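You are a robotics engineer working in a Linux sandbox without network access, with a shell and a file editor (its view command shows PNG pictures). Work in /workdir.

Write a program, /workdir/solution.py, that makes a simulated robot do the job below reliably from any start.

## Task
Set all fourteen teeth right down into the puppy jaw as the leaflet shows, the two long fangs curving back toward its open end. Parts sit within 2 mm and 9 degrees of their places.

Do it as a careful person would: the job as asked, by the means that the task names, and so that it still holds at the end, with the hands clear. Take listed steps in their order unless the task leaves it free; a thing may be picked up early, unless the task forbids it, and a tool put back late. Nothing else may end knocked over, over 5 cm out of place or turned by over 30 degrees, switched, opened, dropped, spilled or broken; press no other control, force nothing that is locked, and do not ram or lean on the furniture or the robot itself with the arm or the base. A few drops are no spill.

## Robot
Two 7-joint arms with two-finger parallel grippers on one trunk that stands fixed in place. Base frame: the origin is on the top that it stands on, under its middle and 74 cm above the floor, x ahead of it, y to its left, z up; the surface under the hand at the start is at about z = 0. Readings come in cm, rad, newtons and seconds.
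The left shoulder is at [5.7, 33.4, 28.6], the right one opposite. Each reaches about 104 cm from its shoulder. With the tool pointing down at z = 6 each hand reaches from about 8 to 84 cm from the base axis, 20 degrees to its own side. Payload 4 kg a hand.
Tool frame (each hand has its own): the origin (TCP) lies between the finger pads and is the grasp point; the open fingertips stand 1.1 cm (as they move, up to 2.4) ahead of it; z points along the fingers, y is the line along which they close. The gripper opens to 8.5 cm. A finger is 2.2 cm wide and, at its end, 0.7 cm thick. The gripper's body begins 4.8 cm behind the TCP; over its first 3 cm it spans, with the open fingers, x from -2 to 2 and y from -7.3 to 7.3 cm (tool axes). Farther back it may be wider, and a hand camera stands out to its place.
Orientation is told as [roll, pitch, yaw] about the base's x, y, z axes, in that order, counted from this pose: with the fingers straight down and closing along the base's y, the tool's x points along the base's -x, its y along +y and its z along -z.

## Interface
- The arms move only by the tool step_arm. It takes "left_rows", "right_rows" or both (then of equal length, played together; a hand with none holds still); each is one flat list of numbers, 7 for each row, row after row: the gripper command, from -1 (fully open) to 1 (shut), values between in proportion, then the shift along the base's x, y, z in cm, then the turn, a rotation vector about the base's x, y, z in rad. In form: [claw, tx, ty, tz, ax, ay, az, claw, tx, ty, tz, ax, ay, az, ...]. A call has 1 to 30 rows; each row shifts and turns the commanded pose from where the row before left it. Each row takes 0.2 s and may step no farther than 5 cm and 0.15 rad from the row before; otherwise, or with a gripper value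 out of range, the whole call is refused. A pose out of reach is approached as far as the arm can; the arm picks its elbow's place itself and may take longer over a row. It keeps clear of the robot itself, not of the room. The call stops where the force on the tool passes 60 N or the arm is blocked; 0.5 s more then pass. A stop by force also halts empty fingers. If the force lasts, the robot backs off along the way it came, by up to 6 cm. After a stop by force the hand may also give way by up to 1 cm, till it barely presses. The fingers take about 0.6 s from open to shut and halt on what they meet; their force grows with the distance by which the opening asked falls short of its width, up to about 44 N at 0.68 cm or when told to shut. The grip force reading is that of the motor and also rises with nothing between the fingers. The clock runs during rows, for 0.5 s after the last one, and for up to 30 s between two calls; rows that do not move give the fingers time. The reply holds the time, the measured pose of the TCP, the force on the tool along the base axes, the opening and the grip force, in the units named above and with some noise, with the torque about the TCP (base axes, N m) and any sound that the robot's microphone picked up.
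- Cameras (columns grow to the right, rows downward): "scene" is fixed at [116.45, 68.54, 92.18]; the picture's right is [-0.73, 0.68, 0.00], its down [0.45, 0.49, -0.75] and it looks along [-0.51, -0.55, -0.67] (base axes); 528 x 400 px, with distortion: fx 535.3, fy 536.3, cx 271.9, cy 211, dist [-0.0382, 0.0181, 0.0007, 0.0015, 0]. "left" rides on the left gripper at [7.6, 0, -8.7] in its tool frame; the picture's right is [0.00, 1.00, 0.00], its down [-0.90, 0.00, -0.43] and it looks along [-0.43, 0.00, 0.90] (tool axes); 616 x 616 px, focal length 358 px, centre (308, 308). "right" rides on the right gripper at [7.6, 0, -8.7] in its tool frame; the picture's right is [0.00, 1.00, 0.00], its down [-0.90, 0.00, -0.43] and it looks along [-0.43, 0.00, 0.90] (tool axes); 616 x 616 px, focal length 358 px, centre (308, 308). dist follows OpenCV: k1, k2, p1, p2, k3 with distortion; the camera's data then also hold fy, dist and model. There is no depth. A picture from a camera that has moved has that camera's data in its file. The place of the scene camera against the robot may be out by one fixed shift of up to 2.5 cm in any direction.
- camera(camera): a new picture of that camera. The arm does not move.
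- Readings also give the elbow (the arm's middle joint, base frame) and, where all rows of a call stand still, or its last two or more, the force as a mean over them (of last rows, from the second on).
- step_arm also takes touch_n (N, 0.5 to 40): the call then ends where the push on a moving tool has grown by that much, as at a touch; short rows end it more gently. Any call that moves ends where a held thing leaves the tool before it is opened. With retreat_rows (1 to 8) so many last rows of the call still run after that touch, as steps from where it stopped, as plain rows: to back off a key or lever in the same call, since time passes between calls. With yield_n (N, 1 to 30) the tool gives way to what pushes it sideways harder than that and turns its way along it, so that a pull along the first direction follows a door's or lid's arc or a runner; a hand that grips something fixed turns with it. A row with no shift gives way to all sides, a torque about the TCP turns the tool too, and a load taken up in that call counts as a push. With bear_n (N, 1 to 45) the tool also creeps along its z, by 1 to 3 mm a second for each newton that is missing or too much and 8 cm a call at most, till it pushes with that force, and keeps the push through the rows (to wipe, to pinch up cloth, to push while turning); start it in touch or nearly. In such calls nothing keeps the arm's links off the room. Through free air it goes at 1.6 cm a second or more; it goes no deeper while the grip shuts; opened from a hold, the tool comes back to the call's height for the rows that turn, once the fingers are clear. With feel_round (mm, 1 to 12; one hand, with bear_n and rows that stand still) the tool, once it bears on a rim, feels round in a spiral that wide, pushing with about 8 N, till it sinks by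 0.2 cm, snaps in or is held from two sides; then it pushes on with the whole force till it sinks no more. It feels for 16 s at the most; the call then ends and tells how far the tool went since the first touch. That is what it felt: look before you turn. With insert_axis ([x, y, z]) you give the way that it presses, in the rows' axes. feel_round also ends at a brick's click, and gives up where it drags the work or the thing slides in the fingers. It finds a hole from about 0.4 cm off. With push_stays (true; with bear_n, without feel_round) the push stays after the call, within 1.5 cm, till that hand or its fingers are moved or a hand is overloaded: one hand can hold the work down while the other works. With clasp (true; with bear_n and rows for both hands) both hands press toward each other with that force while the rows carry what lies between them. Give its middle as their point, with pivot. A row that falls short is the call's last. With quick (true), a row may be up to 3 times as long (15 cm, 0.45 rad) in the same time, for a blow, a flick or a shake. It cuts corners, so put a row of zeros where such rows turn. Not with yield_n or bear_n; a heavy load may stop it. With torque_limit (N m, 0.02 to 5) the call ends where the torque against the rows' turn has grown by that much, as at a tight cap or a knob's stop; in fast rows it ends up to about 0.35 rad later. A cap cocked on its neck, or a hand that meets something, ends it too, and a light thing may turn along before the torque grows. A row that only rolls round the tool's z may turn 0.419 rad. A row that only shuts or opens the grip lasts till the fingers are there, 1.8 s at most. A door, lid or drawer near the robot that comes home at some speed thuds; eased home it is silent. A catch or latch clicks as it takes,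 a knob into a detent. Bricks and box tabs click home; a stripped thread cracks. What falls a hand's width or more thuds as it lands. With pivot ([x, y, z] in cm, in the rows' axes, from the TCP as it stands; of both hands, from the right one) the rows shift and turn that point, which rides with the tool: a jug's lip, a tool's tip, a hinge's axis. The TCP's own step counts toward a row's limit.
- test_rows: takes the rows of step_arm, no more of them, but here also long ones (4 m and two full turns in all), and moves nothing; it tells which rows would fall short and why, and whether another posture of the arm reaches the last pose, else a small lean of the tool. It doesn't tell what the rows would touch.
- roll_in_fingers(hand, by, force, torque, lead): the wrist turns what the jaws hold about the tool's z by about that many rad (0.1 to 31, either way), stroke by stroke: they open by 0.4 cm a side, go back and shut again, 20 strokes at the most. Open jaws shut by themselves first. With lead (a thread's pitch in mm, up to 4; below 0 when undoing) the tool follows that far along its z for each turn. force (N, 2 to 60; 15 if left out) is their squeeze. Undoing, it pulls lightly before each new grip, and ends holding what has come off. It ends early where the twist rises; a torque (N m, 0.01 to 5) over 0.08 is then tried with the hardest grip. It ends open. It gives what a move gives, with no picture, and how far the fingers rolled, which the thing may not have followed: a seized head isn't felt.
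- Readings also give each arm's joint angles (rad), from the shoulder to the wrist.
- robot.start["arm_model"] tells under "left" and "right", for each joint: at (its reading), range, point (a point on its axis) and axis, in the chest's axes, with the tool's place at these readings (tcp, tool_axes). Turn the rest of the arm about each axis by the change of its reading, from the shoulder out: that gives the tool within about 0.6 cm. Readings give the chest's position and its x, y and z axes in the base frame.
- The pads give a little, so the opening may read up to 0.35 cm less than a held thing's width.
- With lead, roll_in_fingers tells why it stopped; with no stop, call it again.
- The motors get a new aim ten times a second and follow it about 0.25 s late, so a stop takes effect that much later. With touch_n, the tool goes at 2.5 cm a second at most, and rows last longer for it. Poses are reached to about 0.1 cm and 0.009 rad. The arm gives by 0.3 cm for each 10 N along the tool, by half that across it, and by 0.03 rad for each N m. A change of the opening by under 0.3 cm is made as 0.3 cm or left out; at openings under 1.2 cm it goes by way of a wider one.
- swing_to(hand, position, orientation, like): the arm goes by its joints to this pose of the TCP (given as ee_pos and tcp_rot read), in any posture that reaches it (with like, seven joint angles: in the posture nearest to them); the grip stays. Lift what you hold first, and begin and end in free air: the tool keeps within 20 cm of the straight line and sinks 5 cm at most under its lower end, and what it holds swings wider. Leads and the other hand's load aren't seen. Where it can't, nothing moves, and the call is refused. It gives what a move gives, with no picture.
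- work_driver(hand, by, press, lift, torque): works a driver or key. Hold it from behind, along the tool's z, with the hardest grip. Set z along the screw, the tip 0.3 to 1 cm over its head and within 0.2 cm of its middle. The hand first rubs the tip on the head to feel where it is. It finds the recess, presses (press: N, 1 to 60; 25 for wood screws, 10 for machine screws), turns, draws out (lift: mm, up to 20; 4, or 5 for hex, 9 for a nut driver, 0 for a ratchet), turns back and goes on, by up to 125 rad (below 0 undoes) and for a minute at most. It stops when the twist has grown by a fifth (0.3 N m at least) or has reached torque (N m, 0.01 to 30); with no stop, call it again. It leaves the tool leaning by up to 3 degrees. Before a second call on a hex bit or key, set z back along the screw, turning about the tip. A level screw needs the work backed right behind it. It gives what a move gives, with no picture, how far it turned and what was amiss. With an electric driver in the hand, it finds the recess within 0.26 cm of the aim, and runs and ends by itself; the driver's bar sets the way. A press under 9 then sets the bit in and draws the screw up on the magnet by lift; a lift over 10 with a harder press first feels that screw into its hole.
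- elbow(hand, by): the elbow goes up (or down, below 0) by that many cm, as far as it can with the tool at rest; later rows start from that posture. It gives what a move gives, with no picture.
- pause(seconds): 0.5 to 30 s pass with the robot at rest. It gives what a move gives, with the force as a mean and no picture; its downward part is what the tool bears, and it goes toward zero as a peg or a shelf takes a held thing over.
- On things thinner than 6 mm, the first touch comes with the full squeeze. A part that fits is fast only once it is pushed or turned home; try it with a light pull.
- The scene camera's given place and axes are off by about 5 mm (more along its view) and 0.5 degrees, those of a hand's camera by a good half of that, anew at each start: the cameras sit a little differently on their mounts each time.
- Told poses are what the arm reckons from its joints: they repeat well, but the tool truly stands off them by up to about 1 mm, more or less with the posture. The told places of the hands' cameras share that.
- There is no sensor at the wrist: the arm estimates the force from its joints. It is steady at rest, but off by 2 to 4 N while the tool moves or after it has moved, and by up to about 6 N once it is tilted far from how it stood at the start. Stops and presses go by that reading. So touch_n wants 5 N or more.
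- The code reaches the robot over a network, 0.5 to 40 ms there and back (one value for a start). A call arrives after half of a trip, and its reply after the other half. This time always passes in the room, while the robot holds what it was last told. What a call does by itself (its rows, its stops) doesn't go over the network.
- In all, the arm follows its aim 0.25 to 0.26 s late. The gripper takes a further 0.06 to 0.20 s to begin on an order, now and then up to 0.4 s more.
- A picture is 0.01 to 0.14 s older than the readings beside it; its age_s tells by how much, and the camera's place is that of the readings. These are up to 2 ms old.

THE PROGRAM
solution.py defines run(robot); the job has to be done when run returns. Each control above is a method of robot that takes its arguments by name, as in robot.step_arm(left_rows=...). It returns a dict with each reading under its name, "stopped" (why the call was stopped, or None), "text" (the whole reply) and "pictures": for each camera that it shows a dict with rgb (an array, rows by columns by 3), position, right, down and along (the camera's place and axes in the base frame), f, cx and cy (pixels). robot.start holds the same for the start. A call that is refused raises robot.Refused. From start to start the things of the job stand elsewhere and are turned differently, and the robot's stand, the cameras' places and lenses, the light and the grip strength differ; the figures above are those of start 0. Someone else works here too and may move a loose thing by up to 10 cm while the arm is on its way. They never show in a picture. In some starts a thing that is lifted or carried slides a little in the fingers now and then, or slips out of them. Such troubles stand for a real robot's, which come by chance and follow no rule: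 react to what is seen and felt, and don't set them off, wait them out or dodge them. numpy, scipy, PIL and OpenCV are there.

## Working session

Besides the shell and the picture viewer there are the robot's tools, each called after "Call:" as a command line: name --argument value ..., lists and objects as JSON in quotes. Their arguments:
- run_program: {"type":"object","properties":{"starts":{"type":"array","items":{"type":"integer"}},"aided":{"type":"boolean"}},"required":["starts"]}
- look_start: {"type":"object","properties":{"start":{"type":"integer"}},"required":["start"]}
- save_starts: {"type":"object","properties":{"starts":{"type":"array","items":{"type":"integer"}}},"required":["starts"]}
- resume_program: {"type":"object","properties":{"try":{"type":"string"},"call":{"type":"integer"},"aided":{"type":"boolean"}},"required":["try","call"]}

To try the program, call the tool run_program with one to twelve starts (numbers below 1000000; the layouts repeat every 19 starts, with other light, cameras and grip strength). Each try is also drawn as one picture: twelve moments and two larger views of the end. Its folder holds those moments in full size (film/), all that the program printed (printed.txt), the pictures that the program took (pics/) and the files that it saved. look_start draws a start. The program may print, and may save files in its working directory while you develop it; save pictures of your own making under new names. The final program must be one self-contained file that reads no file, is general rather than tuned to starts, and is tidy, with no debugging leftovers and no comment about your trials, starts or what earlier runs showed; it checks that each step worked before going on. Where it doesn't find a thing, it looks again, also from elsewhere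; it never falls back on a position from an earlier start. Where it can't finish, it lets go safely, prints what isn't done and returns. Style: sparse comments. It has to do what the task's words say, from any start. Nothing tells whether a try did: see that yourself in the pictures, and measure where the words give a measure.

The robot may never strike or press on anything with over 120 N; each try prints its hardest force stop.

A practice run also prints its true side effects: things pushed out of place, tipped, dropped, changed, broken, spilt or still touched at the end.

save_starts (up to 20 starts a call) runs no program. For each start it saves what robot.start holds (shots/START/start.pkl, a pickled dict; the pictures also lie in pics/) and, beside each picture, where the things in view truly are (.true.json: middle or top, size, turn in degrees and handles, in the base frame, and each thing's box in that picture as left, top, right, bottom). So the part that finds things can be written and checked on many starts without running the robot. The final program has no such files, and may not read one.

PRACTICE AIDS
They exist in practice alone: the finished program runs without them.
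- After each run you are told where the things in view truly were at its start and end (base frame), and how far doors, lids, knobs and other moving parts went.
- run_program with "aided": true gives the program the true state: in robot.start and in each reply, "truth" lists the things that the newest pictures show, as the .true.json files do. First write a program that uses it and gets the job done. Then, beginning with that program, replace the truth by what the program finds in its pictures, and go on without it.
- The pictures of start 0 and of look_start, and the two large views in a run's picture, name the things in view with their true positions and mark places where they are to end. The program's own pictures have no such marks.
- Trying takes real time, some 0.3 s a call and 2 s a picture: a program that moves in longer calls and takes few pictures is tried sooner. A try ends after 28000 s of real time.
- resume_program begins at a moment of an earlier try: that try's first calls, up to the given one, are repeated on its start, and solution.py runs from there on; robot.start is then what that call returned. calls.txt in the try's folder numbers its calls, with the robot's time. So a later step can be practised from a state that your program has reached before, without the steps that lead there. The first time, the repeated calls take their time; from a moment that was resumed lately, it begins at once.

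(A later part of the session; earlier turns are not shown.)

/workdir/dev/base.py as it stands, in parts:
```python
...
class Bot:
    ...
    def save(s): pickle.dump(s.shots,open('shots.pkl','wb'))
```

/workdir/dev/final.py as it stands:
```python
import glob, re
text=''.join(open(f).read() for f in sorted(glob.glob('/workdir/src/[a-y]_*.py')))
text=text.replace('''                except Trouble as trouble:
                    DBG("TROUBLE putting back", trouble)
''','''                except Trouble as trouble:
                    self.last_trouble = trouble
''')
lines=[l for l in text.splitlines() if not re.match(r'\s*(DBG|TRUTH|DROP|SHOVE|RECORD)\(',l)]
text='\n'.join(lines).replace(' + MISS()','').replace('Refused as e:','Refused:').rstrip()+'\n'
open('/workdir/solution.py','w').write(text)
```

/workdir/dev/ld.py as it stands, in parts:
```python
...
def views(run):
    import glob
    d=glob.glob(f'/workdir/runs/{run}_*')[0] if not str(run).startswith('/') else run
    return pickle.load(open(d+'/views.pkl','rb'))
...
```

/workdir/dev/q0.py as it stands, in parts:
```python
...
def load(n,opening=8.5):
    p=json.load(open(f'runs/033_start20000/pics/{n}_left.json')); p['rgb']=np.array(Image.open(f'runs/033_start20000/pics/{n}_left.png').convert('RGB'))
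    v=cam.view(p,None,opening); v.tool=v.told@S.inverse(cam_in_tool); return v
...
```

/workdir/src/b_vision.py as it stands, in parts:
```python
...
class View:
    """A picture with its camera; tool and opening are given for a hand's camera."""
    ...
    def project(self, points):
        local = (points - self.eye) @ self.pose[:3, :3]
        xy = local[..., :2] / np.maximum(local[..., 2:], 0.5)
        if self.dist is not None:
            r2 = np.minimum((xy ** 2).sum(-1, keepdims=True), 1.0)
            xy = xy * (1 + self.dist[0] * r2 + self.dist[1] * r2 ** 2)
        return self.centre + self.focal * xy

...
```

```bash
cd /workdir && python3 dev/final.py && cp solution.py dev/final_3.py && cp -r src dev/src_final_3 && diff dev/final_2.py solution.py; awk 'length>120' solution.py; grep -n "DBG\|TRUTH\|DROP\|SHOVE\|RECORD\|MISS\|truth\|open(\|pickle" solution.py; python3 -m pyflakes solution.py 2>&1 | head; python3 -c "import solution"; md5sum solution.py
```

```text
113c113
<     colour: tuple      # of the root: hue and its spread in degrees, least saturation
---
>     colours: list      # of the root: hue and its spread in degrees, least saturation and brightness
145c145
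<              cheek_crown(0.87, 1.955, 4.42, 0.685, 0.776, (-0.85, 0.85)), (282, 34, 0.2), 0, True)
---
>              cheek_crown(0.87, 1.955, 4.42, 0.685, 0.776, (-0.85, 0.85)), [(282, 34, 0.2, 15)], 0, True)
147c147
<               cheek_crown(0.76, 1.452, 4.12, 0.628, 0.72, (0,)), (120, 40, 0.22), 0, True)
---
>               cheek_crown(0.76, 1.452, 4.12, 0.628, 0.72, (0,)), [(120, 40, 0.22, 15)], 0, True)
149,151c149,151
<              cheek_crown(0.69, 1.05, 3.7, 0.553, 0.783, (0,)), (42, 22, 0.52), 0, True)
< INCISOR = Kind("incisor", (0.495, 0.4, 1.6), incisor_crown(), (225, 32, 0.33), 1, True)
< FANG = Kind("fang", (0.66, 0.8, 2.02), fang_crown(), (7, 11, 0.53), 0, False)
---
>              cheek_crown(0.69, 1.05, 3.7, 0.553, 0.783, (0,)), [(42, 22, 0.52, 15)], 0, True)
> INCISOR = Kind("incisor", (0.495, 0.4, 1.6), incisor_crown(), [(225, 32, 0.33, 15)], 1, True)
> FANG = Kind("fang", (0.66, 0.8, 2.02), fang_crown(), [(7, 11, 0.53, 15), (5, 5.5, 0.38, 100)], 0, False)
360,363c360,363
<             middle, spread, vivid = kind.colour
<             off = abs((hue - middle + 180) % 360 - 180)
<             self.root_maps[kind] = (ramp(off, spread, 0.55 * spread) * ramp(saturation, vivid, vivid + 0.13)
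<                                     * ramp(value, 15, 35))
---
>             self.root_maps[kind] = np.max([
>                 ramp(abs((hue - middle + 180) % 360 - 180), spread, 0.55 * spread)
>                 * ramp(saturation, vivid, vivid + 0.13) * ramp(value, bright, bright + 20)
>                 for middle, spread, vivid, bright in kind.colours], axis=0)
1443c1443
<     """From above, across the tooth or end to end, however it lies."""
---
>     """From above, across the tooth or end to end, however it lies; in a tight place also askew."""
1447c1447,1448
<     for axis, side in product(range(len(lines)), (1, -1)):
---
>     heights = (0.5, 1.5) if kind is FANG else (0.5,)
>     for axis, side, askew, height in product(range(len(lines)), (1, -1), either_way(0.25), heights):
1451c1452
<         turn = level(0, 0, 0, np.arctan2(-x, y)) @ frame(turn=X * np.clip(np.arcsin(slope), -0.3, 0.3)) @ DOWN
---
>         turn = level(0, 0, 0, np.arctan2(-x, y) + askew) @ frame(turn=X * np.clip(np.arcsin(slope), -0.3, 0.3)) @ DOWN
1453c1454,1455
<         sides = tooth.points @ closing
---
>         middle = apply(tooth.pose, (0, 0, kind.depth + height))
>         sides = tooth.points[abs((tooth.points - middle) @ turn[:3, 0]) < 2] @ closing
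1455d1456
<         middle = apply(tooth.pose, (0, 0, kind.depth + 0.5))
1459c1460,1461
<             cost = (0, 0, 3, 1.5)[axis] + 4 * abs(slope) + abs(degrees) / 10 + 2 * abs(aside) + 1 / ahead + 2 / spare
---
>             cost = ((0, 0, 3, 1.5)[axis] + 4 * abs(slope) + 20 * abs(askew) + height + abs(degrees) / 10
>                     + 2 * abs(aside) + 1 / ahead + 2 / spare)
python3.13: No module named pyflakes
96340e22896e39e15ab1788341a02e11  solution.py
```

Call:
run_program --starts '[31000,31001,31002,31003,31004,31005,31006,31007,31008,31009,31010,31011]'

```text
start 31000: the program ran to its end; ended at 562 s after 379 calls; force stops 0; side effects: none; picture: runs/037_start31000/film.png
truly, at the start (base frame, cm): puppy jaw middle [53.9, 6.2, 2.2], turned -84.0 degrees; incisor tooth middle [48.8, -23.7, 2.6], turned 95.0 degrees; incisor tooth middle [40.2, -12.5, 2.6], turned 95.0 degrees; incisor tooth middle [55.7, -17.0, 2.6], turned 95.0 degrees; canine tooth middle [40.6, -18.5, 4.1], turned 95.0 degrees; small cheek tooth middle [56.3, -23.0, 2.6], turned 95.0 degrees; medium cheek tooth middle [47.7, -11.8, 2.8], turned 95.0 degrees; large cheek tooth middle [48.3, -17.7, 2.9], turned 95.0 degrees; incisor tooth middle [57.4, 30.4, 2.6], turned 109.0 degrees; incisor tooth middle [48.4, 33.7, 2.6], turned 109.0 degrees; incisor tooth middle [39.3, 37.0, 2.6], turned 109.0 degrees; canine tooth middle [53.4, 41.7, 4.1], turned 109.0 degrees; small cheek tooth middle [43.2, 25.6, 2.6], turned 109.0 degrees; medium cheek tooth middle [55.5, 36.1, 2.8], turned 109.0 degrees; large cheek tooth middle [46.4, 39.4, 2.9], turned 109.0 degrees; puppy jaw leaflet middle [20.7, 1.2, 13.3], turned 86.0 degrees
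truly, at the end (base frame, cm): puppy jaw middle [53.9, 6.2, 2.2], turned -84.0 degrees; incisor tooth middle [44.1, 4.5, 4.7], turned 95.0 degrees; incisor tooth middle [45.2, 1.5, 4.7], turned 96.0 degrees; incisor tooth middle [44.6, 2.9, 4.7], turned 96.0 degrees; canine tooth middle [48.1, 0.1, 5.8], turned -84.0 degrees; small cheek tooth middle [52.5, 0.5, 4.7], turned 96.0 degrees; medium cheek tooth middle [56.5, 0.3, 4.9], turned 95.0 degrees; large cheek tooth middle [61.5, 0.1, 5.0], turned 96.0 degrees; incisor tooth middle [44.0, 6.0, 4.7], turned 95.0 degrees; incisor tooth middle [44.1, 7.6, 4.7], turned 95.0 degrees; incisor tooth middle [44.5, 9.2, 4.7], turned 95.0 degrees; canine tooth middle [47.0, 11.1, 5.8], turned -84.0 degrees; small cheek tooth middle [51.4, 11.5, 4.7], turned 96.0 degrees; medium cheek tooth middle [55.4, 12.4, 4.9], turned 96.0 degrees; large cheek tooth middle [60.1, 13.6, 5.0], turned 95.0 degrees; teal t-shirt middle [46.6, -54.6, 4.6], its own corners (two of the hem, then the upper outer ends) [[50.9, -44.8, 0.2], [49.0, -48.0, 0.1], [42.6, -45.0, 3.0], [44.1, -45.0, 0.4]], the middle of its top edge [44.5, -60.5, 7.9], 13% lying open

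start 31001: the program ran to its end; ended at 542 s after 367 calls; force stops 0; side effects: none; picture: runs/037_start31001/film.png
truly, at the start (base frame, cm): puppy jaw middle [50.6, 7.6, 2.2], turned 90.0 degrees; incisor tooth middle [45.9, -23.8, 2.6], turned 91.0 degrees; incisor tooth middle [38.2, -11.9, 2.6], turned 91.0 degrees; incisor tooth middle [53.3, -17.6, 2.6], turned 91.0 degrees; canine tooth middle [38.2, -17.9, 4.1], turned 91.0 degrees; small cheek tooth middle [53.4, -23.6, 2.6], turned 91.0 degrees; medium cheek tooth middle [45.7, -11.8, 2.8], turned 91.0 degrees; large cheek tooth middle [45.8, -17.8, 2.9], turned 91.0 degrees; incisor tooth middle [55.6, 27.4, 2.6], turned 86.0 degrees; incisor tooth middle [48.6, 33.9, 2.6], turned 86.0 degrees; incisor tooth middle [41.5, 40.5, 2.6], turned 86.0 degrees; canine tooth middle [56.3, 39.4, 4.1], turned 86.0 degrees; small cheek tooth middle [40.7, 28.5, 2.6], turned 86.0 degrees; medium cheek tooth middle [56.0, 33.4, 2.8], turned 86.0 degrees; large cheek tooth middle [49.0, 39.9, 2.9], turned 86.0 degrees; puppy jaw parts tray middle [45.8, -17.8, 0.8], turned 91.0 degrees
truly, at the end (base frame, cm): puppy jaw middle [50.6, 7.6, 2.2], turned 90.0 degrees; incisor tooth middle [60.5, 6.8, 4.7], turned 90.0 degrees; incisor tooth middle [59.7, 3.7, 4.7], turned 90.0 degrees; incisor tooth middle [60.2, 5.3, 4.7], turned 90.0 degrees; canine tooth middle [57.0, 2.0, 5.8], turned 90.0 degrees; small cheek tooth middle [52.6, 2.1, 4.7], turned 90.0 degrees; medium cheek tooth middle [48.6, 1.5, 4.9], turned 90.0 degrees; large cheek tooth middle [43.7, 0.8, 5.0], turned 91.0 degrees; incisor tooth middle [60.4, 8.4, 4.7], turned 90.0 degrees; incisor tooth middle [60.2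, 9.9, 4.7], turned 90.0 degrees; incisor tooth middle [59.7, 11.5, 4.7], turned 90.0 degrees; canine tooth middle [57.0, 13.2, 5.8], turned 90.0 degrees; small cheek tooth middle [52.6, 13.1, 4.7], turned 91.0 degrees; medium cheek tooth middle [48.6, 13.7, 4.9], turned 90.0 degrees; large cheek tooth middle [43.6, 14.4, 5.0], turned 90.0 degrees; teal t-shirt middle [46.6, -54.6, 4.6], its own corners (two of the hem, then the upper outer ends) [[50.9, -44.8, 0.2], [49.0, -48.0, 0.1], [42.6, -45.0, 3.0], [44.1, -45.0, 0.4]], the middle of its top edge [44.5, -60.5, 7.9], 13% lying open

start 31002: the program ran to its end; ended at 566 s after 375 calls; force stops 0; side effects: none; picture: runs/037_start31002/film.png
truly, at the start (base frame, cm): puppy jaw middle [50.7, 5.2, 2.2], turned 104.0 degrees; incisor tooth middle [47.7, -26.8, 2.6], turned 95.0 degrees; incisor tooth middle [39.2, -15.4, 2.6], turned 95.0 degrees; incisor tooth middle [54.7, -20.2, 2.6], turned 95.0 degrees; canine tooth middle [39.5, -21.4, 4.1], turned 95.0 degrees; small cheek tooth middle [55.2, -26.1, 2.6], turned 95.0 degrees; medium cheek tooth middle [46.7, -14.8, 2.8], turned 95.0 degrees; large cheek tooth middle [47.2, -20.8, 2.9], turned 95.0 degrees; incisor tooth middle [56.5, 28.0, 2.6], turned 98.0 degrees; incisor tooth middle [48.2, 32.9, 2.6], turned 98.0 degrees; incisor tooth middle [39.9, 37.7, 2.6], turned 98.0 degrees; canine tooth middle [54.6, 39.9, 4.1], turned 98.0 degrees; small cheek tooth middle [41.6, 25.9, 2.6], turned 98.0 degrees; medium cheek tooth middle [55.6, 34.0, 2.8], turned 98.0 degrees; large cheek tooth middle [47.3, 38.8, 2.9], turned 98.0 degrees; puppy jaw parts tray middle [47.2, -20.8, 0.8], turned 95.0 degrees
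truly, at the end (base frame, cm): puppy jaw middle [50.7, 5.2, 2.2], turned 104.0 degrees; incisor tooth middle [60.5, 3.7, 4.7], turned 104.0 degrees; incisor tooth middle [60.2, 8.4, 4.7], turned 104.0 degrees; incisor tooth middle [60.7, 5.3, 4.7], turned 104.0 degrees; canine tooth middle [58.3, 1.4, 5.8], turned 104.0 degrees; small cheek tooth middle [54.1, 0.4, 4.7], turned 104.0 degrees; medium cheek tooth middle [50.3, -1.2, 4.9], turned 104.0 degrees; large cheek tooth middle [45.7, -3.0, 5.0], turned 104.0 degrees; incisor tooth middle [58.5, 11.3, 4.7], turned 104.0 degrees; incisor tooth middle [59.5, 9.9, 4.7], turned 104.0 degrees; incisor tooth middle [60.5, 6.9, 4.7], turned 105.0 degrees; canine tooth middle [55.5, 12.2, 5.8], turned 105.0 degrees; small cheek tooth middle [51.3, 11.0, 4.7], turned 104.0 degrees; medium cheek tooth middle [47.2, 10.7, 4.9], turned 104.0 degrees; large cheek tooth middle [42.4, 10.1, 5.0], turned 104.0 degrees; teal t-shirt middle [46.6, -54.6, 4.6], its own corners (two of the hem, then the upper outer ends) [[50.9, -44.8, 0.2], [49.0, -48.0, 0.1], [42.6, -45.0, 3.0], [44.1, -45.0, 0.4]], the middle of its top edge [44.5, -60.5, 7.9], 13% lying open

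start 31003: the program ran to its end; ended at 545 s after 369 calls; force stops 0; side effects: none; picture: runs/037_start31003/film.png
truly, at the start (base frame, cm): puppy jaw middle [46.9, 6.5, 2.2], turned 100.0 degrees; incisor tooth middle [49.6, -25.7, 2.6], turned 97.0 degrees; incisor tooth middle [40.8, -14.6, 2.6], turned 97.0 degrees; incisor tooth middle [56.4, -18.8, 2.6], turned 97.0 degrees; canine tooth middle [41.3, -20.6, 4.1], turned 97.0 degrees; small cheek tooth middle [57.1, -24.8, 2.6], turned 97.0 degrees; medium cheek tooth middle [48.3, -13.7, 2.8], turned 97.0 degrees; large cheek tooth middle [48.9, -19.7, 2.9], turned 97.0 degrees; incisor tooth middle [51.1, 25.6, 2.6], turned 81.0 degrees; incisor tooth middle [44.7, 32.7, 2.6], turned 81.0 degrees; incisor tooth middle [38.3, 39.9, 2.6], turned 81.0 degrees; canine tooth middle [52.9, 37.4, 4.1], turned 81.0 degrees; small cheek tooth middle [36.3, 28.0, 2.6], turned 81.0 degrees; medium cheek tooth middle [52.1, 31.5, 2.8], turned 81.0 degrees; large cheek tooth middle [45.7, 38.6, 2.9], turned 81.0 degrees; puppy jaw parts tray middle [48.9, -19.7, 0.8], turned 97.0 degrees
truly, at the end (base frame, cm): puppy jaw middle [46.9, 6.5, 2.2], turned 100.0 degrees; incisor tooth middle [56.8, 7.5, 4.7], turned 100.0 degrees; incisor tooth middle [56.6, 4.3, 4.7], turned 100.0 degrees; incisor tooth middle [56.8, 6.0, 4.7], turned 100.0 degrees; canine tooth middle [54.2, 2.1, 5.8], turned 100.0 degrees; small cheek tooth middle [49.8, 1.4, 4.7], turned 100.0 degrees; medium cheek tooth middle [46.0, 0.1, 4.9], turned 101.0 degrees; large cheek tooth middle [41.3, -1.4, 5.0], turned 100.0 degrees; incisor tooth middle [56.5, 9.0, 4.7], turned 100.0 degrees; incisor tooth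 middle [56.0, 10.5, 4.7], turned 100.0 degrees; incisor tooth middle [55.2, 12.0, 4.7], turned 100.0 degrees; canine tooth middle [52.2, 13.2, 5.8], turned 100.0 degrees; small cheek tooth middle [47.9, 12.2, 4.7], turned 101.0 degrees; medium cheek tooth middle [43.8, 12.1, 4.9], turned 100.0 degrees; large cheek tooth middle [38.9, 11.9, 5.0], turned 100.0 degrees; teal t-shirt middle [46.6, -54.6, 4.6], its own corners (two of the hem, then the upper outer ends) [[50.9, -44.8, 0.2], [49.0, -48.0, 0.1], [42.6, -45.0, 3.0], [44.1, -45.0, 0.4]], the middle of its top edge [44.5, -60.5, 7.9], 13% lying open

start 31004: the program ran to its end; ended at 556 s after 371 calls; force stops 0; side effects: none; picture: runs/037_start31004/film.png
truly, at the start (base frame, cm): puppy jaw middle [47.9, -4.3, 2.2], turned 92.0 degrees; incisor tooth middle [44.6, -34.9, 2.6], turned 84.0 degrees; incisor tooth middle [38.4, -22.2, 2.6], turned 84.0 degrees; incisor tooth middle [52.7, -29.8, 2.6], turned 84.0 degrees; canine tooth middle [37.6, -28.1, 4.1], turned 84.0 degrees; small cheek tooth middle [52.0, -35.7, 2.6], turned 84.0 degrees; medium cheek tooth middle [45.9, -23.0, 2.8], turned 84.0 degrees; large cheek tooth middle [45.2, -29.0, 2.9], turned 84.0 degrees; incisor tooth middle [54.9, 14.2, 2.6], turned 77.0 degrees; incisor tooth middle [48.9, 21.6, 2.6], turned 77.0 degrees; incisor tooth middle [42.9, 29.1, 2.6], turned 77.0 degrees; canine tooth middle [57.4, 25.9, 4.1], turned 77.0 degrees; small cheek tooth middle [40.3, 17.4, 2.6], turned 77.0 degrees; medium cheek tooth middle [56.2, 20.0, 2.8], turned 77.0 degrees; large cheek tooth middle [50.2, 27.5, 2.9], turned 77.0 degrees; puppy jaw parts tray middle [48.9, 21.6, 0.8], turned 77.0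 degrees
truly, at the end (base frame, cm): puppy jaw middle [47.9, -4.3, 2.2], turned 92.0 degrees; incisor tooth middle [57.9, -4.7, 4.7], turned 92.0 degrees; incisor tooth middle [57.2, -7.8, 4.7], turned 92.0 degrees; incisor tooth middle [57.7, -6.2, 4.7], turned 92.0 degrees; canine tooth middle [54.6, -9.7, 5.8], turned 92.0 degrees; small cheek tooth middle [50.1, -9.7, 4.7], turned 92.0 degrees; medium cheek tooth middle [46.2, -10.5, 4.9], turned 92.0 degrees; large cheek tooth middle [41.4, -11.4, 5.0], turned 92.0 degrees; incisor tooth middle [57.8, -3.1, 4.7], turned 92.0 degrees; incisor tooth middle [57.5, -1.6, 4.7], turned 93.0 degrees; incisor tooth middle [56.9, 0.0, 4.7], turned 92.0 degrees; canine tooth middle [54.1, 1.5, 5.8], turned 93.0 degrees; small cheek tooth middle [49.7, 1.3, 4.7], turned 92.0 degrees; medium cheek tooth middle [45.6, 1.7, 4.9], turned 93.0 degrees; large cheek tooth middle [40.7, 2.2, 5.0], turned 92.0 degrees; teal t-shirt middle [46.6, -64.6, 4.6], its own corners (two of the hem, then the upper outer ends) [[50.9, -54.8, 0.2], [49.0, -58.0, 0.1], [42.6, -55.0, 3.0], [44.1, -55.0, 0.4]], the middle of its top edge [44.5, -70.5, 7.9], 13% lying open

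start 31005: the program ran to its end; ended at 571 s after 374 calls; force stops 0; side effects: none; picture: runs/037_start31005/film.png
truly, at the start (base frame, cm): puppy jaw middle [46.0, -3.7, 2.2], turned 100.0 degrees; incisor tooth middle [47.9, -33.7, 2.6], turned 89.0 degrees; incisor tooth middle [40.7, -21.6, 2.6], turned 89.0 degrees; incisor tooth middle [55.6, -27.9, 2.6], turned 89.0 degrees; canine tooth middle [40.4, -27.6, 4.1], turned 89.0 degrees; small cheek tooth middle [55.4, -33.9, 2.6], turned 89.0 degrees; medium cheek tooth middle [48.2, -21.7, 2.8], turned 89.0 degrees; large cheek tooth middle [48.1, -27.7, 2.9], turned 89.0 degrees; incisor tooth middle [55.7, 14.0, 2.6], turned 89.0 degrees; incisor tooth middle [48.3, 20.1, 2.6], turned 89.0 degrees; incisor tooth middle [40.8, 26.2, 2.6], turned 89.0 degrees; canine tooth middle [55.7, 26.0, 4.1], turned 89.0 degrees; small cheek tooth middle [40.7, 14.2, 2.6], turned 89.0 degrees; medium cheek tooth middle [55.8, 20.0, 2.8], turned 89.0 degrees; large cheek tooth middle [48.3, 26.1, 2.9], turned 89.0 degrees; puppy jaw parts tray middle [48.3, 20.1, 0.8], turned 89.0 degrees
truly, at the end (base frame, cm): puppy jaw middle [46.0, -3.7, 2.2], turned 100.0 degrees; incisor tooth middle [54.4, 1.7, 4.7], turned 99.0 degrees; incisor tooth middle [55.7, -5.9, 4.7], turned 99.0 degrees; incisor tooth middle [55.9, -4.3, 4.7], turned 99.0 degrees; canine tooth middle [53.3, -8.1, 5.8], turned 99.0 degrees; small cheek tooth middle [49.0, -8.8, 4.7], turned 99.0 degrees; medium cheek tooth middle [45.1, -10.0, 4.9], turned 100.0 degrees; large cheek tooth middle [40.4, -11.6, 5.0], turned 100.0 degrees; incisor tooth middle [55.9, -2.8, 4.7], turned 100.0 degrees; incisor tooth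 middle [55.7, -1.2, 4.7], turned 99.0 degrees; incisor tooth middle [55.2, 0.3, 4.7], turned 99.0 degrees; canine tooth middle [51.5, 2.9, 5.8], turned 100.0 degrees; small cheek tooth middle [47.1, 2.1, 4.7], turned 100.0 degrees; medium cheek tooth middle [43.0, 2.0, 4.9], turned 99.0 degrees; large cheek tooth middle [38.1, 1.8, 5.0], turned 100.0 degrees; teal t-shirt middle [46.6, -64.6, 4.6], its own corners (two of the hem, then the upper outer ends) [[50.9, -54.8, 0.2], [49.0, -58.0, 0.1], [42.6, -55.0, 3.0], [44.1, -55.0, 0.4]], the middle of its top edge [44.5, -70.5, 7.9], 13% lying open

start 31006: the program ran to its end; ended at 544 s after 371 calls; force stops 0; side effects: none; picture: runs/037_start31006/film.png
truly, at the start (base frame, cm): puppy jaw middle [45.3, -3.9, 2.2], turned 73.0 degrees; incisor tooth middle [48.4, -37.1, 2.6], turned 85.0 degrees; incisor tooth middle [42.0, -24.4, 2.6], turned 85.0 degrees; incisor tooth middle [56.4, -31.8, 2.6], turned 85.0 degrees; canine tooth middle [41.3, -30.4, 4.1], turned 85.0 degrees; small cheek tooth middle [55.8, -37.7, 2.6], turned 85.0 degrees; medium cheek tooth middle [49.4, -25.1, 2.8], turned 85.0 degrees; large cheek tooth middle [48.9, -31.1, 2.9], turned 85.0 degrees; incisor tooth middle [57.8, 18.4, 2.6], turned 95.0 degrees; incisor tooth middle [49.9, 23.8, 2.6], turned 95.0 degrees; incisor tooth middle [41.9, 29.2, 2.6], turned 95.0 degrees; canine tooth middle [56.7, 30.4, 4.1], turned 95.0 degrees; small cheek tooth middle [42.9, 17.2, 2.6], turned 95.0 degrees; medium cheek tooth middle [57.3, 24.4, 2.8], turned 95.0 degrees; large cheek tooth middle [49.4, 29.8, 2.9], turned 95.0 degrees; puppy jaw parts tray middle [49.9, 23.8, 0.8], turned 95.0 degrees
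truly, at the end (base frame, cm): puppy jaw middle [45.3, -4.0, 2.2], turned 73.0 degrees; incisor tooth middle [54.6, -7.6, 4.7], turned 72.0 degrees; incisor tooth middle [52.9, -10.3, 4.7], turned 72.0 degrees; incisor tooth middle [53.9, -9.0, 4.7], turned 73.0 degrees; canine tooth middle [49.8, -11.2, 5.8], turned 72.0 degrees; small cheek tooth middle [45.6, -9.8, 4.7], turned 72.0 degrees; medium cheek tooth middle [41.6, -9.2, 4.9], turned 73.0 degrees; large cheek tooth middle [36.7, -8.4, 5.0], turned 72.0 degrees; incisor tooth middle [55.0, -6.1, 4.7], turned 73.0 degrees; incisor tooth middle [55.2, -4.6, 4.7], turned 73.0 degrees; incisor tooth middle [55.2, -3.0, 4.7], turned 73.0 degrees; canine tooth middle [53.1, -0.5, 5.8], turned 73.0 degrees; small cheek tooth middle [48.8, 0.7, 4.7], turned 72.0 degrees; medium cheek tooth middle [45.2, 2.4, 4.9], turned 72.0 degrees; large cheek tooth middle [40.7, 4.6, 5.0], turned 72.0 degrees; teal t-shirt middle [46.6, -64.6, 4.6], its own corners (two of the hem, then the upper outer ends) [[50.9, -54.8, 0.2], [49.0, -58.0, 0.1], [42.6, -55.0, 3.0], [44.1, -55.0, 0.4]], the middle of its top edge [44.5, -70.5, 7.9], 13% lying open

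start 31007: the program ran to its end; ended at 566 s after 375 calls; force stops 0; side effects: none; picture: runs/037_start31007/film.png
truly, at the start (base frame, cm): puppy jaw middle [45.3, 6.7, 2.2], turned 81.0 degrees; incisor tooth middle [44.9, -25.6, 2.6], turned 89.0 degrees; incisor tooth middle [37.6, -13.4, 2.6], turned 89.0 degrees; incisor tooth middle [52.5, -19.7, 2.6], turned 89.0 degrees; canine tooth middle [37.3, -19.4, 4.1], turned 89.0 degrees; small cheek tooth middle [52.4, -25.7, 2.6], turned 89.0 degrees; medium cheek tooth middle [45.1, -13.6, 2.8], turned 89.0 degrees; large cheek tooth middle [45.0, -19.6, 2.9], turned 89.0 degrees; incisor tooth middle [54.5, 30.4, 2.6], turned 93.0 degrees; incisor tooth middle [46.7, 36.0, 2.6], turned 93.0 degrees; incisor tooth middle [38.9, 41.6, 2.6], turned 93.0 degrees; canine tooth middle [53.7, 42.4, 4.1], turned 93.0 degrees; small cheek tooth middle [39.6, 29.6, 2.6], turned 93.0 degrees; medium cheek tooth middle [54.2, 36.4, 2.8], turned 93.0 degrees; large cheek tooth middle [46.4, 42.0, 2.9], turned 93.0 degrees; puppy jaw parts tray middle [46.7, 36.0, 0.8], turned 93.0 degrees
truly, at the end (base frame, cm): puppy jaw middle [45.3, 6.7, 2.2], turned 81.0 degrees; incisor tooth middle [54.9, 4.3, 4.7], turned 81.0 degrees; incisor tooth middle [53.7, 1.5, 4.7], turned 81.0 degrees; incisor tooth middle [54.4, 2.9, 4.7], turned 81.0 degrees; canine tooth middle [50.8, 0.1, 5.8], turned 81.0 degrees; small cheek tooth middle [46.3, 0.9, 4.7], turned 81.0 degrees; medium cheek tooth middle [42.4, 1.0, 4.9], turned 81.0 degrees; large cheek tooth middle [37.4, 1.1, 5.0], turned 80.0 degrees; incisor tooth middle [55.2, 6.0, 4.7], turned 81.0 degrees; incisor tooth middle [55.1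, 7.5, 4.7], turned 80.0 degrees; incisor tooth middle [54.9, 9.1, 4.7], turned 81.0 degrees; canine tooth middle [52.5, 11.2, 5.8], turned 81.0 degrees; small cheek tooth middle [48.1, 11.8, 4.7], turned 81.0 degrees; medium cheek tooth middle [44.2, 13.1, 4.9], turned 81.0 degrees; large cheek tooth middle [39.5, 14.5, 5.0], turned 80.0 degrees; teal t-shirt middle [46.6, -54.6, 4.6], its own corners (two of the hem, then the upper outer ends) [[50.9, -44.8, 0.2], [49.0, -48.0, 0.1], [42.6, -45.0, 3.0], [44.1, -45.0, 0.4]], the middle of its top edge [44.5, -60.5, 7.9], 13% lying open

start 31008: the program ran to its end; ended at 543 s after 371 calls; force stops 0; side effects: none; picture: runs/037_start31008/film.png
truly, at the start (base frame, cm): puppy jaw middle [48.8, 6.3, 2.2], turned 85.0 degrees; incisor tooth middle [46.1, -24.8, 2.6], turned 92.0 degrees; incisor tooth middle [38.1, -13.1, 2.6], turned 92.0 degrees; incisor tooth middle [53.3, -18.5, 2.6], turned 92.0 degrees; canine tooth middle [38.2, -19.1, 4.1], turned 92.0 degrees; small cheek tooth middle [53.6, -24.5, 2.6], turned 92.0 degrees; medium cheek tooth middle [45.6, -12.8, 2.8], turned 92.0 degrees; large cheek tooth middle [45.8, -18.8, 2.9], turned 92.0 degrees; incisor tooth middle [56.7, 25.3, 2.6], turned 93.0 degrees; incisor tooth middle [48.8, 30.8, 2.6], turned 93.0 degrees; incisor tooth middle [41.0, 36.4, 2.6], turned 93.0 degrees; canine tooth middle [55.8, 37.3, 4.1], turned 93.0 degrees; small cheek tooth middle [41.7, 24.4, 2.6], turned 93.0 degrees; medium cheek tooth middle [56.3, 31.3, 2.8], turned 93.0 degrees; large cheek tooth middle [48.4, 36.8, 2.9], turned 93.0 degrees; puppy jaw parts tray middle [45.8, -18.8, 0.8], turned 92.0 degrees
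truly, at the end (base frame, cm): puppy jaw middle [48.8, 6.3, 2.2], turned 85.0 degrees; incisor tooth middle [58.3, 9.3, 4.7], turned 85.0 degrees; incisor tooth middle [57.6, 1.6, 4.7], turned 85.0 degrees; incisor tooth middle [58.3, 3.1, 4.7], turned 85.0 degrees; canine tooth middle [54.8, 0.1, 5.8], turned 85.0 degrees; small cheek tooth middle [50.4, 0.6, 4.7], turned 85.0 degrees; medium cheek tooth middle [46.3, 0.4, 4.9], turned 85.0 degrees; large cheek tooth middle [41.4, 0.1, 5.0], turned 85.0 degrees; incisor tooth middle [58.7, 4.6, 4.7], turned 86.0 degrees; incisor tooth middle [58.8, 6.1, 4.7], turned 85.0 degrees; incisor tooth middle [58.7, 7.8, 4.7], turned 85.0 degrees; canine tooth middle [55.7, 11.3, 5.8], turned 85.0 degrees; small cheek tooth middle [51.3, 11.6, 4.7], turned 85.0 degrees; medium cheek tooth middle [47.4, 12.5, 4.9], turned 85.0 degrees; large cheek tooth middle [42.6, 13.6, 5.0], turned 85.0 degrees; teal t-shirt middle [46.6, -54.6, 4.6], its own corners (two of the hem, then the upper outer ends) [[50.9, -44.8, 0.2], [49.0, -48.0, 0.1], [42.6, -45.0, 3.0], [44.1, -45.0, 0.4]], the middle of its top edge [44.5, -60.5, 7.9], 13% lying open

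start 31009: the program ran to its end; ended at 557 s after 374 calls; force stops 0; side effects: none; picture: runs/037_start31009/film.png
truly, at the start (base frame, cm): puppy jaw middle [52.1, -5.4, 2.2], turned 91.0 degrees; incisor tooth middle [49.7, -36.9, 2.6], turned 91.0 degrees; incisor tooth middle [41.9, -25.1, 2.6], turned 91.0 degrees; incisor tooth middle [57.0, -30.7, 2.6], turned 91.0 degrees; canine tooth middle [41.9, -31.1, 4.1], turned 91.0 degrees; small cheek tooth middle [57.2, -36.7, 2.6], turned 91.0 degrees; medium cheek tooth middle [49.4, -24.9, 2.8], turned 91.0 degrees; large cheek tooth middle [49.5, -30.9, 2.9], turned 91.0 degrees; incisor tooth middle [50.2, 12.6, 2.6], turned 66.0 degrees; incisor tooth middle [45.8, 21.1, 2.6], turned 66.0 degrees; incisor tooth middle [41.3, 29.6, 2.6], turned 66.0 degrees; canine tooth middle [54.9, 23.6, 4.1], turned 66.0 degrees; small cheek tooth middle [36.5, 18.6, 2.6], turned 66.0 degrees; medium cheek tooth middle [52.7, 18.0, 2.8], turned 66.0 degrees; large cheek tooth middle [48.2, 26.6, 2.9], turned 66.0 degrees; puppy jaw parts tray middle [49.5, -30.9, 0.8], turned 91.0 degrees
truly, at the end (base frame, cm): puppy jaw middle [52.1, -5.4, 2.2], turned 91.0 degrees; incisor tooth middle [62.0, -4.3, 4.7], turned 91.0 degrees; incisor tooth middle [61.3, -9.0, 4.7], turned 91.0 degrees; incisor tooth middle [61.8, -7.5, 4.7], turned 91.0 degrees; canine tooth middle [58.7, -10.8, 5.8], turned 92.0 degrees; small cheek tooth middle [54.2, -10.8, 4.7], turned 91.0 degrees; medium cheek tooth middle [50.2, -11.5, 4.9], turned 91.0 degrees; large cheek tooth middle [45.4, -12.3, 5.0], turned 91.0 degrees; incisor tooth middle [62.0, -6.0, 4.7], turned 90.0 degrees; incisor tooth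 middle [61.7, -2.8, 4.7], turned 91.0 degrees; incisor tooth middle [61.1, -1.3, 4.7], turned 91.0 degrees; canine tooth middle [58.4, 0.3, 5.8], turned 91.0 degrees; small cheek tooth middle [54.0, 0.1, 4.7], turned 91.0 degrees; medium cheek tooth middle [50.0, 0.7, 4.9], turned 91.0 degrees; large cheek tooth middle [45.1, 1.3, 5.0], turned 91.0 degrees; teal t-shirt middle [46.6, -64.6, 4.6], its own corners (two of the hem, then the upper outer ends) [[50.9, -54.8, 0.2], [49.0, -58.0, 0.1], [42.6, -55.0, 3.0], [44.1, -55.0, 0.4]], the middle of its top edge [44.5, -70.5, 7.9], 13% lying open

start 31010: the program ran to its end; ended at 539 s after 371 calls; force stops 0; side effects: none; picture: runs/037_start31010/film.png
truly, at the start (base frame, cm): puppy jaw middle [43.2, 3.3, 2.2], turned 90.0 degrees; incisor tooth middle [46.4, -25.6, 2.6], turned 85.0 degrees; incisor tooth middle [39.9, -13.1, 2.6], turned 85.0 degrees; incisor tooth middle [54.3, -20.3, 2.6], turned 85.0 degrees; canine tooth middle [39.2, -19.0, 4.1], turned 85.0 degrees; small cheek tooth middle [53.8, -26.3, 2.6], turned 85.0 degrees; medium cheek tooth middle [47.4, -13.7, 2.8], turned 85.0 degrees; large cheek tooth middle [46.9, -19.7, 2.9], turned 85.0 degrees; incisor tooth middle [53.8, 29.7, 2.6], turned 93.0 degrees; incisor tooth middle [46.0, 35.3, 2.6], turned 93.0 degrees; incisor tooth middle [38.2, 40.9, 2.6], turned 93.0 degrees; canine tooth middle [53.0, 41.6, 4.1], turned 93.0 degrees; small cheek tooth middle [38.8, 28.9, 2.6], turned 93.0 degrees; medium cheek tooth middle [53.5, 35.6, 2.8], turned 93.0 degrees; large cheek tooth middle [45.7, 41.2, 2.9], turned 93.0 degrees; puppy jaw parts tray middle [46.0, 35.3, 0.8], turned 93.0 degrees
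truly, at the end (base frame, cm): puppy jaw middle [43.2, 3.3, 2.2], turned 90.0 degrees; incisor tooth middle [53.1, 2.6, 4.7], turned 90.0 degrees; incisor tooth middle [52.4, -0.5, 4.7], turned 90.0 degrees; incisor tooth middle [52.9, 1.0, 4.7], turned 89.0 degrees; canine tooth middle [49.7, -2.3, 5.8], turned 90.0 degrees; small cheek tooth middle [45.2, -2.2, 4.7], turned 91.0 degrees; medium cheek tooth middle [41.3, -2.8, 4.9], turned 91.0 degrees; large cheek tooth middle [36.4, -3.5, 5.0], turned 90.0 degrees; incisor tooth middle [53.1, 4.1, 4.7], turned 90.0 degrees; incisor tooth middle [52.8, 5.6, 4.7], turned 91.0 degrees; incisor tooth middle [52.3, 7.2, 4.7], turned 91.0 degrees; canine tooth middle [49.7, 8.9, 5.8], turned 90.0 degrees; small cheek tooth middle [45.2, 8.8, 4.7], turned 91.0 degrees; medium cheek tooth middle [41.2, 9.4, 4.9], turned 91.0 degrees; large cheek tooth middle [36.2, 10.1, 5.0], turned 90.0 degrees; teal t-shirt middle [46.6, -54.6, 4.6], its own corners (two of the hem, then the upper outer ends) [[50.9, -44.8, 0.2], [49.0, -48.0, 0.1], [42.6, -45.0, 3.0], [44.1, -45.0, 0.4]], the middle of its top edge [44.5, -60.5, 7.9], 13% lying open

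start 31011: the program ran to its end; ended at 536 s after 370 calls; force stops 0; side effects: none; picture: runs/037_start31011/film.png
truly, at the start (base frame, cm): puppy jaw middle [51.5, -5.1, 2.2], turned 77.0 degrees; incisor tooth middle [44.3, -36.5, 2.6], turned 84.0 degrees; incisor tooth middle [38.1, -23.7, 2.6], turned 84.0 degrees; incisor tooth middle [52.4, -31.3, 2.6], turned 84.0 degrees; canine tooth middle [37.3, -29.7, 4.1], turned 84.0 degrees; small cheek tooth middle [51.7, -37.3, 2.6], turned 84.0 degrees; medium cheek tooth middle [45.6, -24.5, 2.8], turned 84.0 degrees; large cheek tooth middle [44.9, -30.5, 2.9], turned 84.0 degrees; incisor tooth middle [54.9, 14.0, 2.6], turned 86.0 degrees; incisor tooth middle [47.9, 20.6, 2.6], turned 86.0 degrees; incisor tooth middle [40.9, 27.1, 2.6], turned 86.0 degrees; canine tooth middle [55.7, 26.0, 4.1], turned 86.0 degrees; small cheek tooth middle [40.0, 15.2, 2.6], turned 86.0 degrees; medium cheek tooth middle [55.4, 20.0, 2.8], turned 86.0 degrees; large cheek tooth middle [48.4, 26.6, 2.9], turned 86.0 degrees; puppy jaw parts tray middle [44.9, -30.5, 0.8], turned 84.0 degrees
truly, at the end (base frame, cm): puppy jaw middle [51.5, -5.1, 2.2], turned 77.0 degrees; incisor tooth middle [61.0, -8.1, 4.7], turned 76.0 degrees; incisor tooth middle [59.5, -11.0, 4.7], turned 77.0 degrees; incisor tooth middle [60.4, -9.6, 4.7], turned 77.0 degrees; canine tooth middle [56.6, -12.0, 5.8], turned 77.0 degrees; small cheek tooth middle [52.3, -11.0, 4.7], turned 76.0 degrees; medium cheek tooth middle [48.2, -10.6, 4.9], turned 76.0 degrees; large cheek tooth middle [43.3, -10.2, 5.0], turned 77.0 degrees; incisor tooth middle [61.4, -6.6, 4.7], turned 76.0 degrees; incisor tooth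 middle [61.5, -5.0, 4.7], turned 77.0 degrees; incisor tooth middle [61.3, -3.4, 4.7], turned 76.0 degrees; canine tooth middle [59.1, -1.1, 5.8], turned 77.0 degrees; small cheek tooth middle [54.7, -0.2, 4.7], turned 78.0 degrees; medium cheek tooth middle [50.9, 1.2, 4.9], turned 77.0 degrees; large cheek tooth middle [46.4, 3.1, 5.0], turned 76.0 degrees; teal t-shirt middle [46.6, -64.6, 4.6], its own corners (two of the hem, then the upper outer ends) [[50.9, -54.8, 0.2], [49.0, -58.0, 0.1], [42.6, -55.0, 3.0], [44.1, -55.0, 0.4]], the middle of its top edge [44.5, -70.5, 7.9], 13% lying open
```

```bash
cd /workdir && cat dev/ok.py | head -40; ls runs/037_start31000 | head -20; cat runs/037_*/printed.txt; python3 - <<'EOF'
import sys,pickle,importlib.util,numpy as np,cv2
from PIL import Image
spec=importlib.util.spec_from_file_location('S','dev/final_3.py'); S=importlib.util.module_from_spec(spec); sys.modules['S']=S; spec.loader.exec_module(S)
V=pickle.load(open('runs/036_start3010/views.pkl','rb'))
tiles=[]
for v in [S.View(**x) for x in V[-4:]]:
    c=v.project(np.array([57.9,3.7,5.3]))
    M=np.array([[4,0,300-4*c[0]],[0,4,300-4*c[1]]])
    t=cv2.warpAffine(v.rgb,M,(600,600),flags=cv2.INTER_CUBIC); t=np.clip(t,0,255).astype(np.uint8)
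    cv2.circle(t,(300,300),3,(0,200,0),-1); tiles.append(t)
Image.fromarray(np.vstack([np.hstack(tiles[:2]),np.hstack(tiles[2:])])).save('dev/halfturn.png')
EOF
```

```text
import sys,glob,pickle,numpy as np
sys.path.insert(0,'/workdir')
from solution import *
Zs={'incis':4.7,'small':4.7,'mediu':4.9,'large':5.0,'canin':5.8}
for d in sorted(sum([glob.glob('/workdir/runs/'+a) for a in sys.argv[1:]],[])):
    ts=pickle.load(open(d+'/truths.pkl','rb'))
    print(d[14:],[sum(abs(x.get('centre',x.get('middle'))[2]-Zs[x['name'][:5]])<0.15 for x in t if 'tooth' in x['name']) for t in ts[-3:] if t])
calls.txt
film
film.png
pics
printed.txt
solution.py
```

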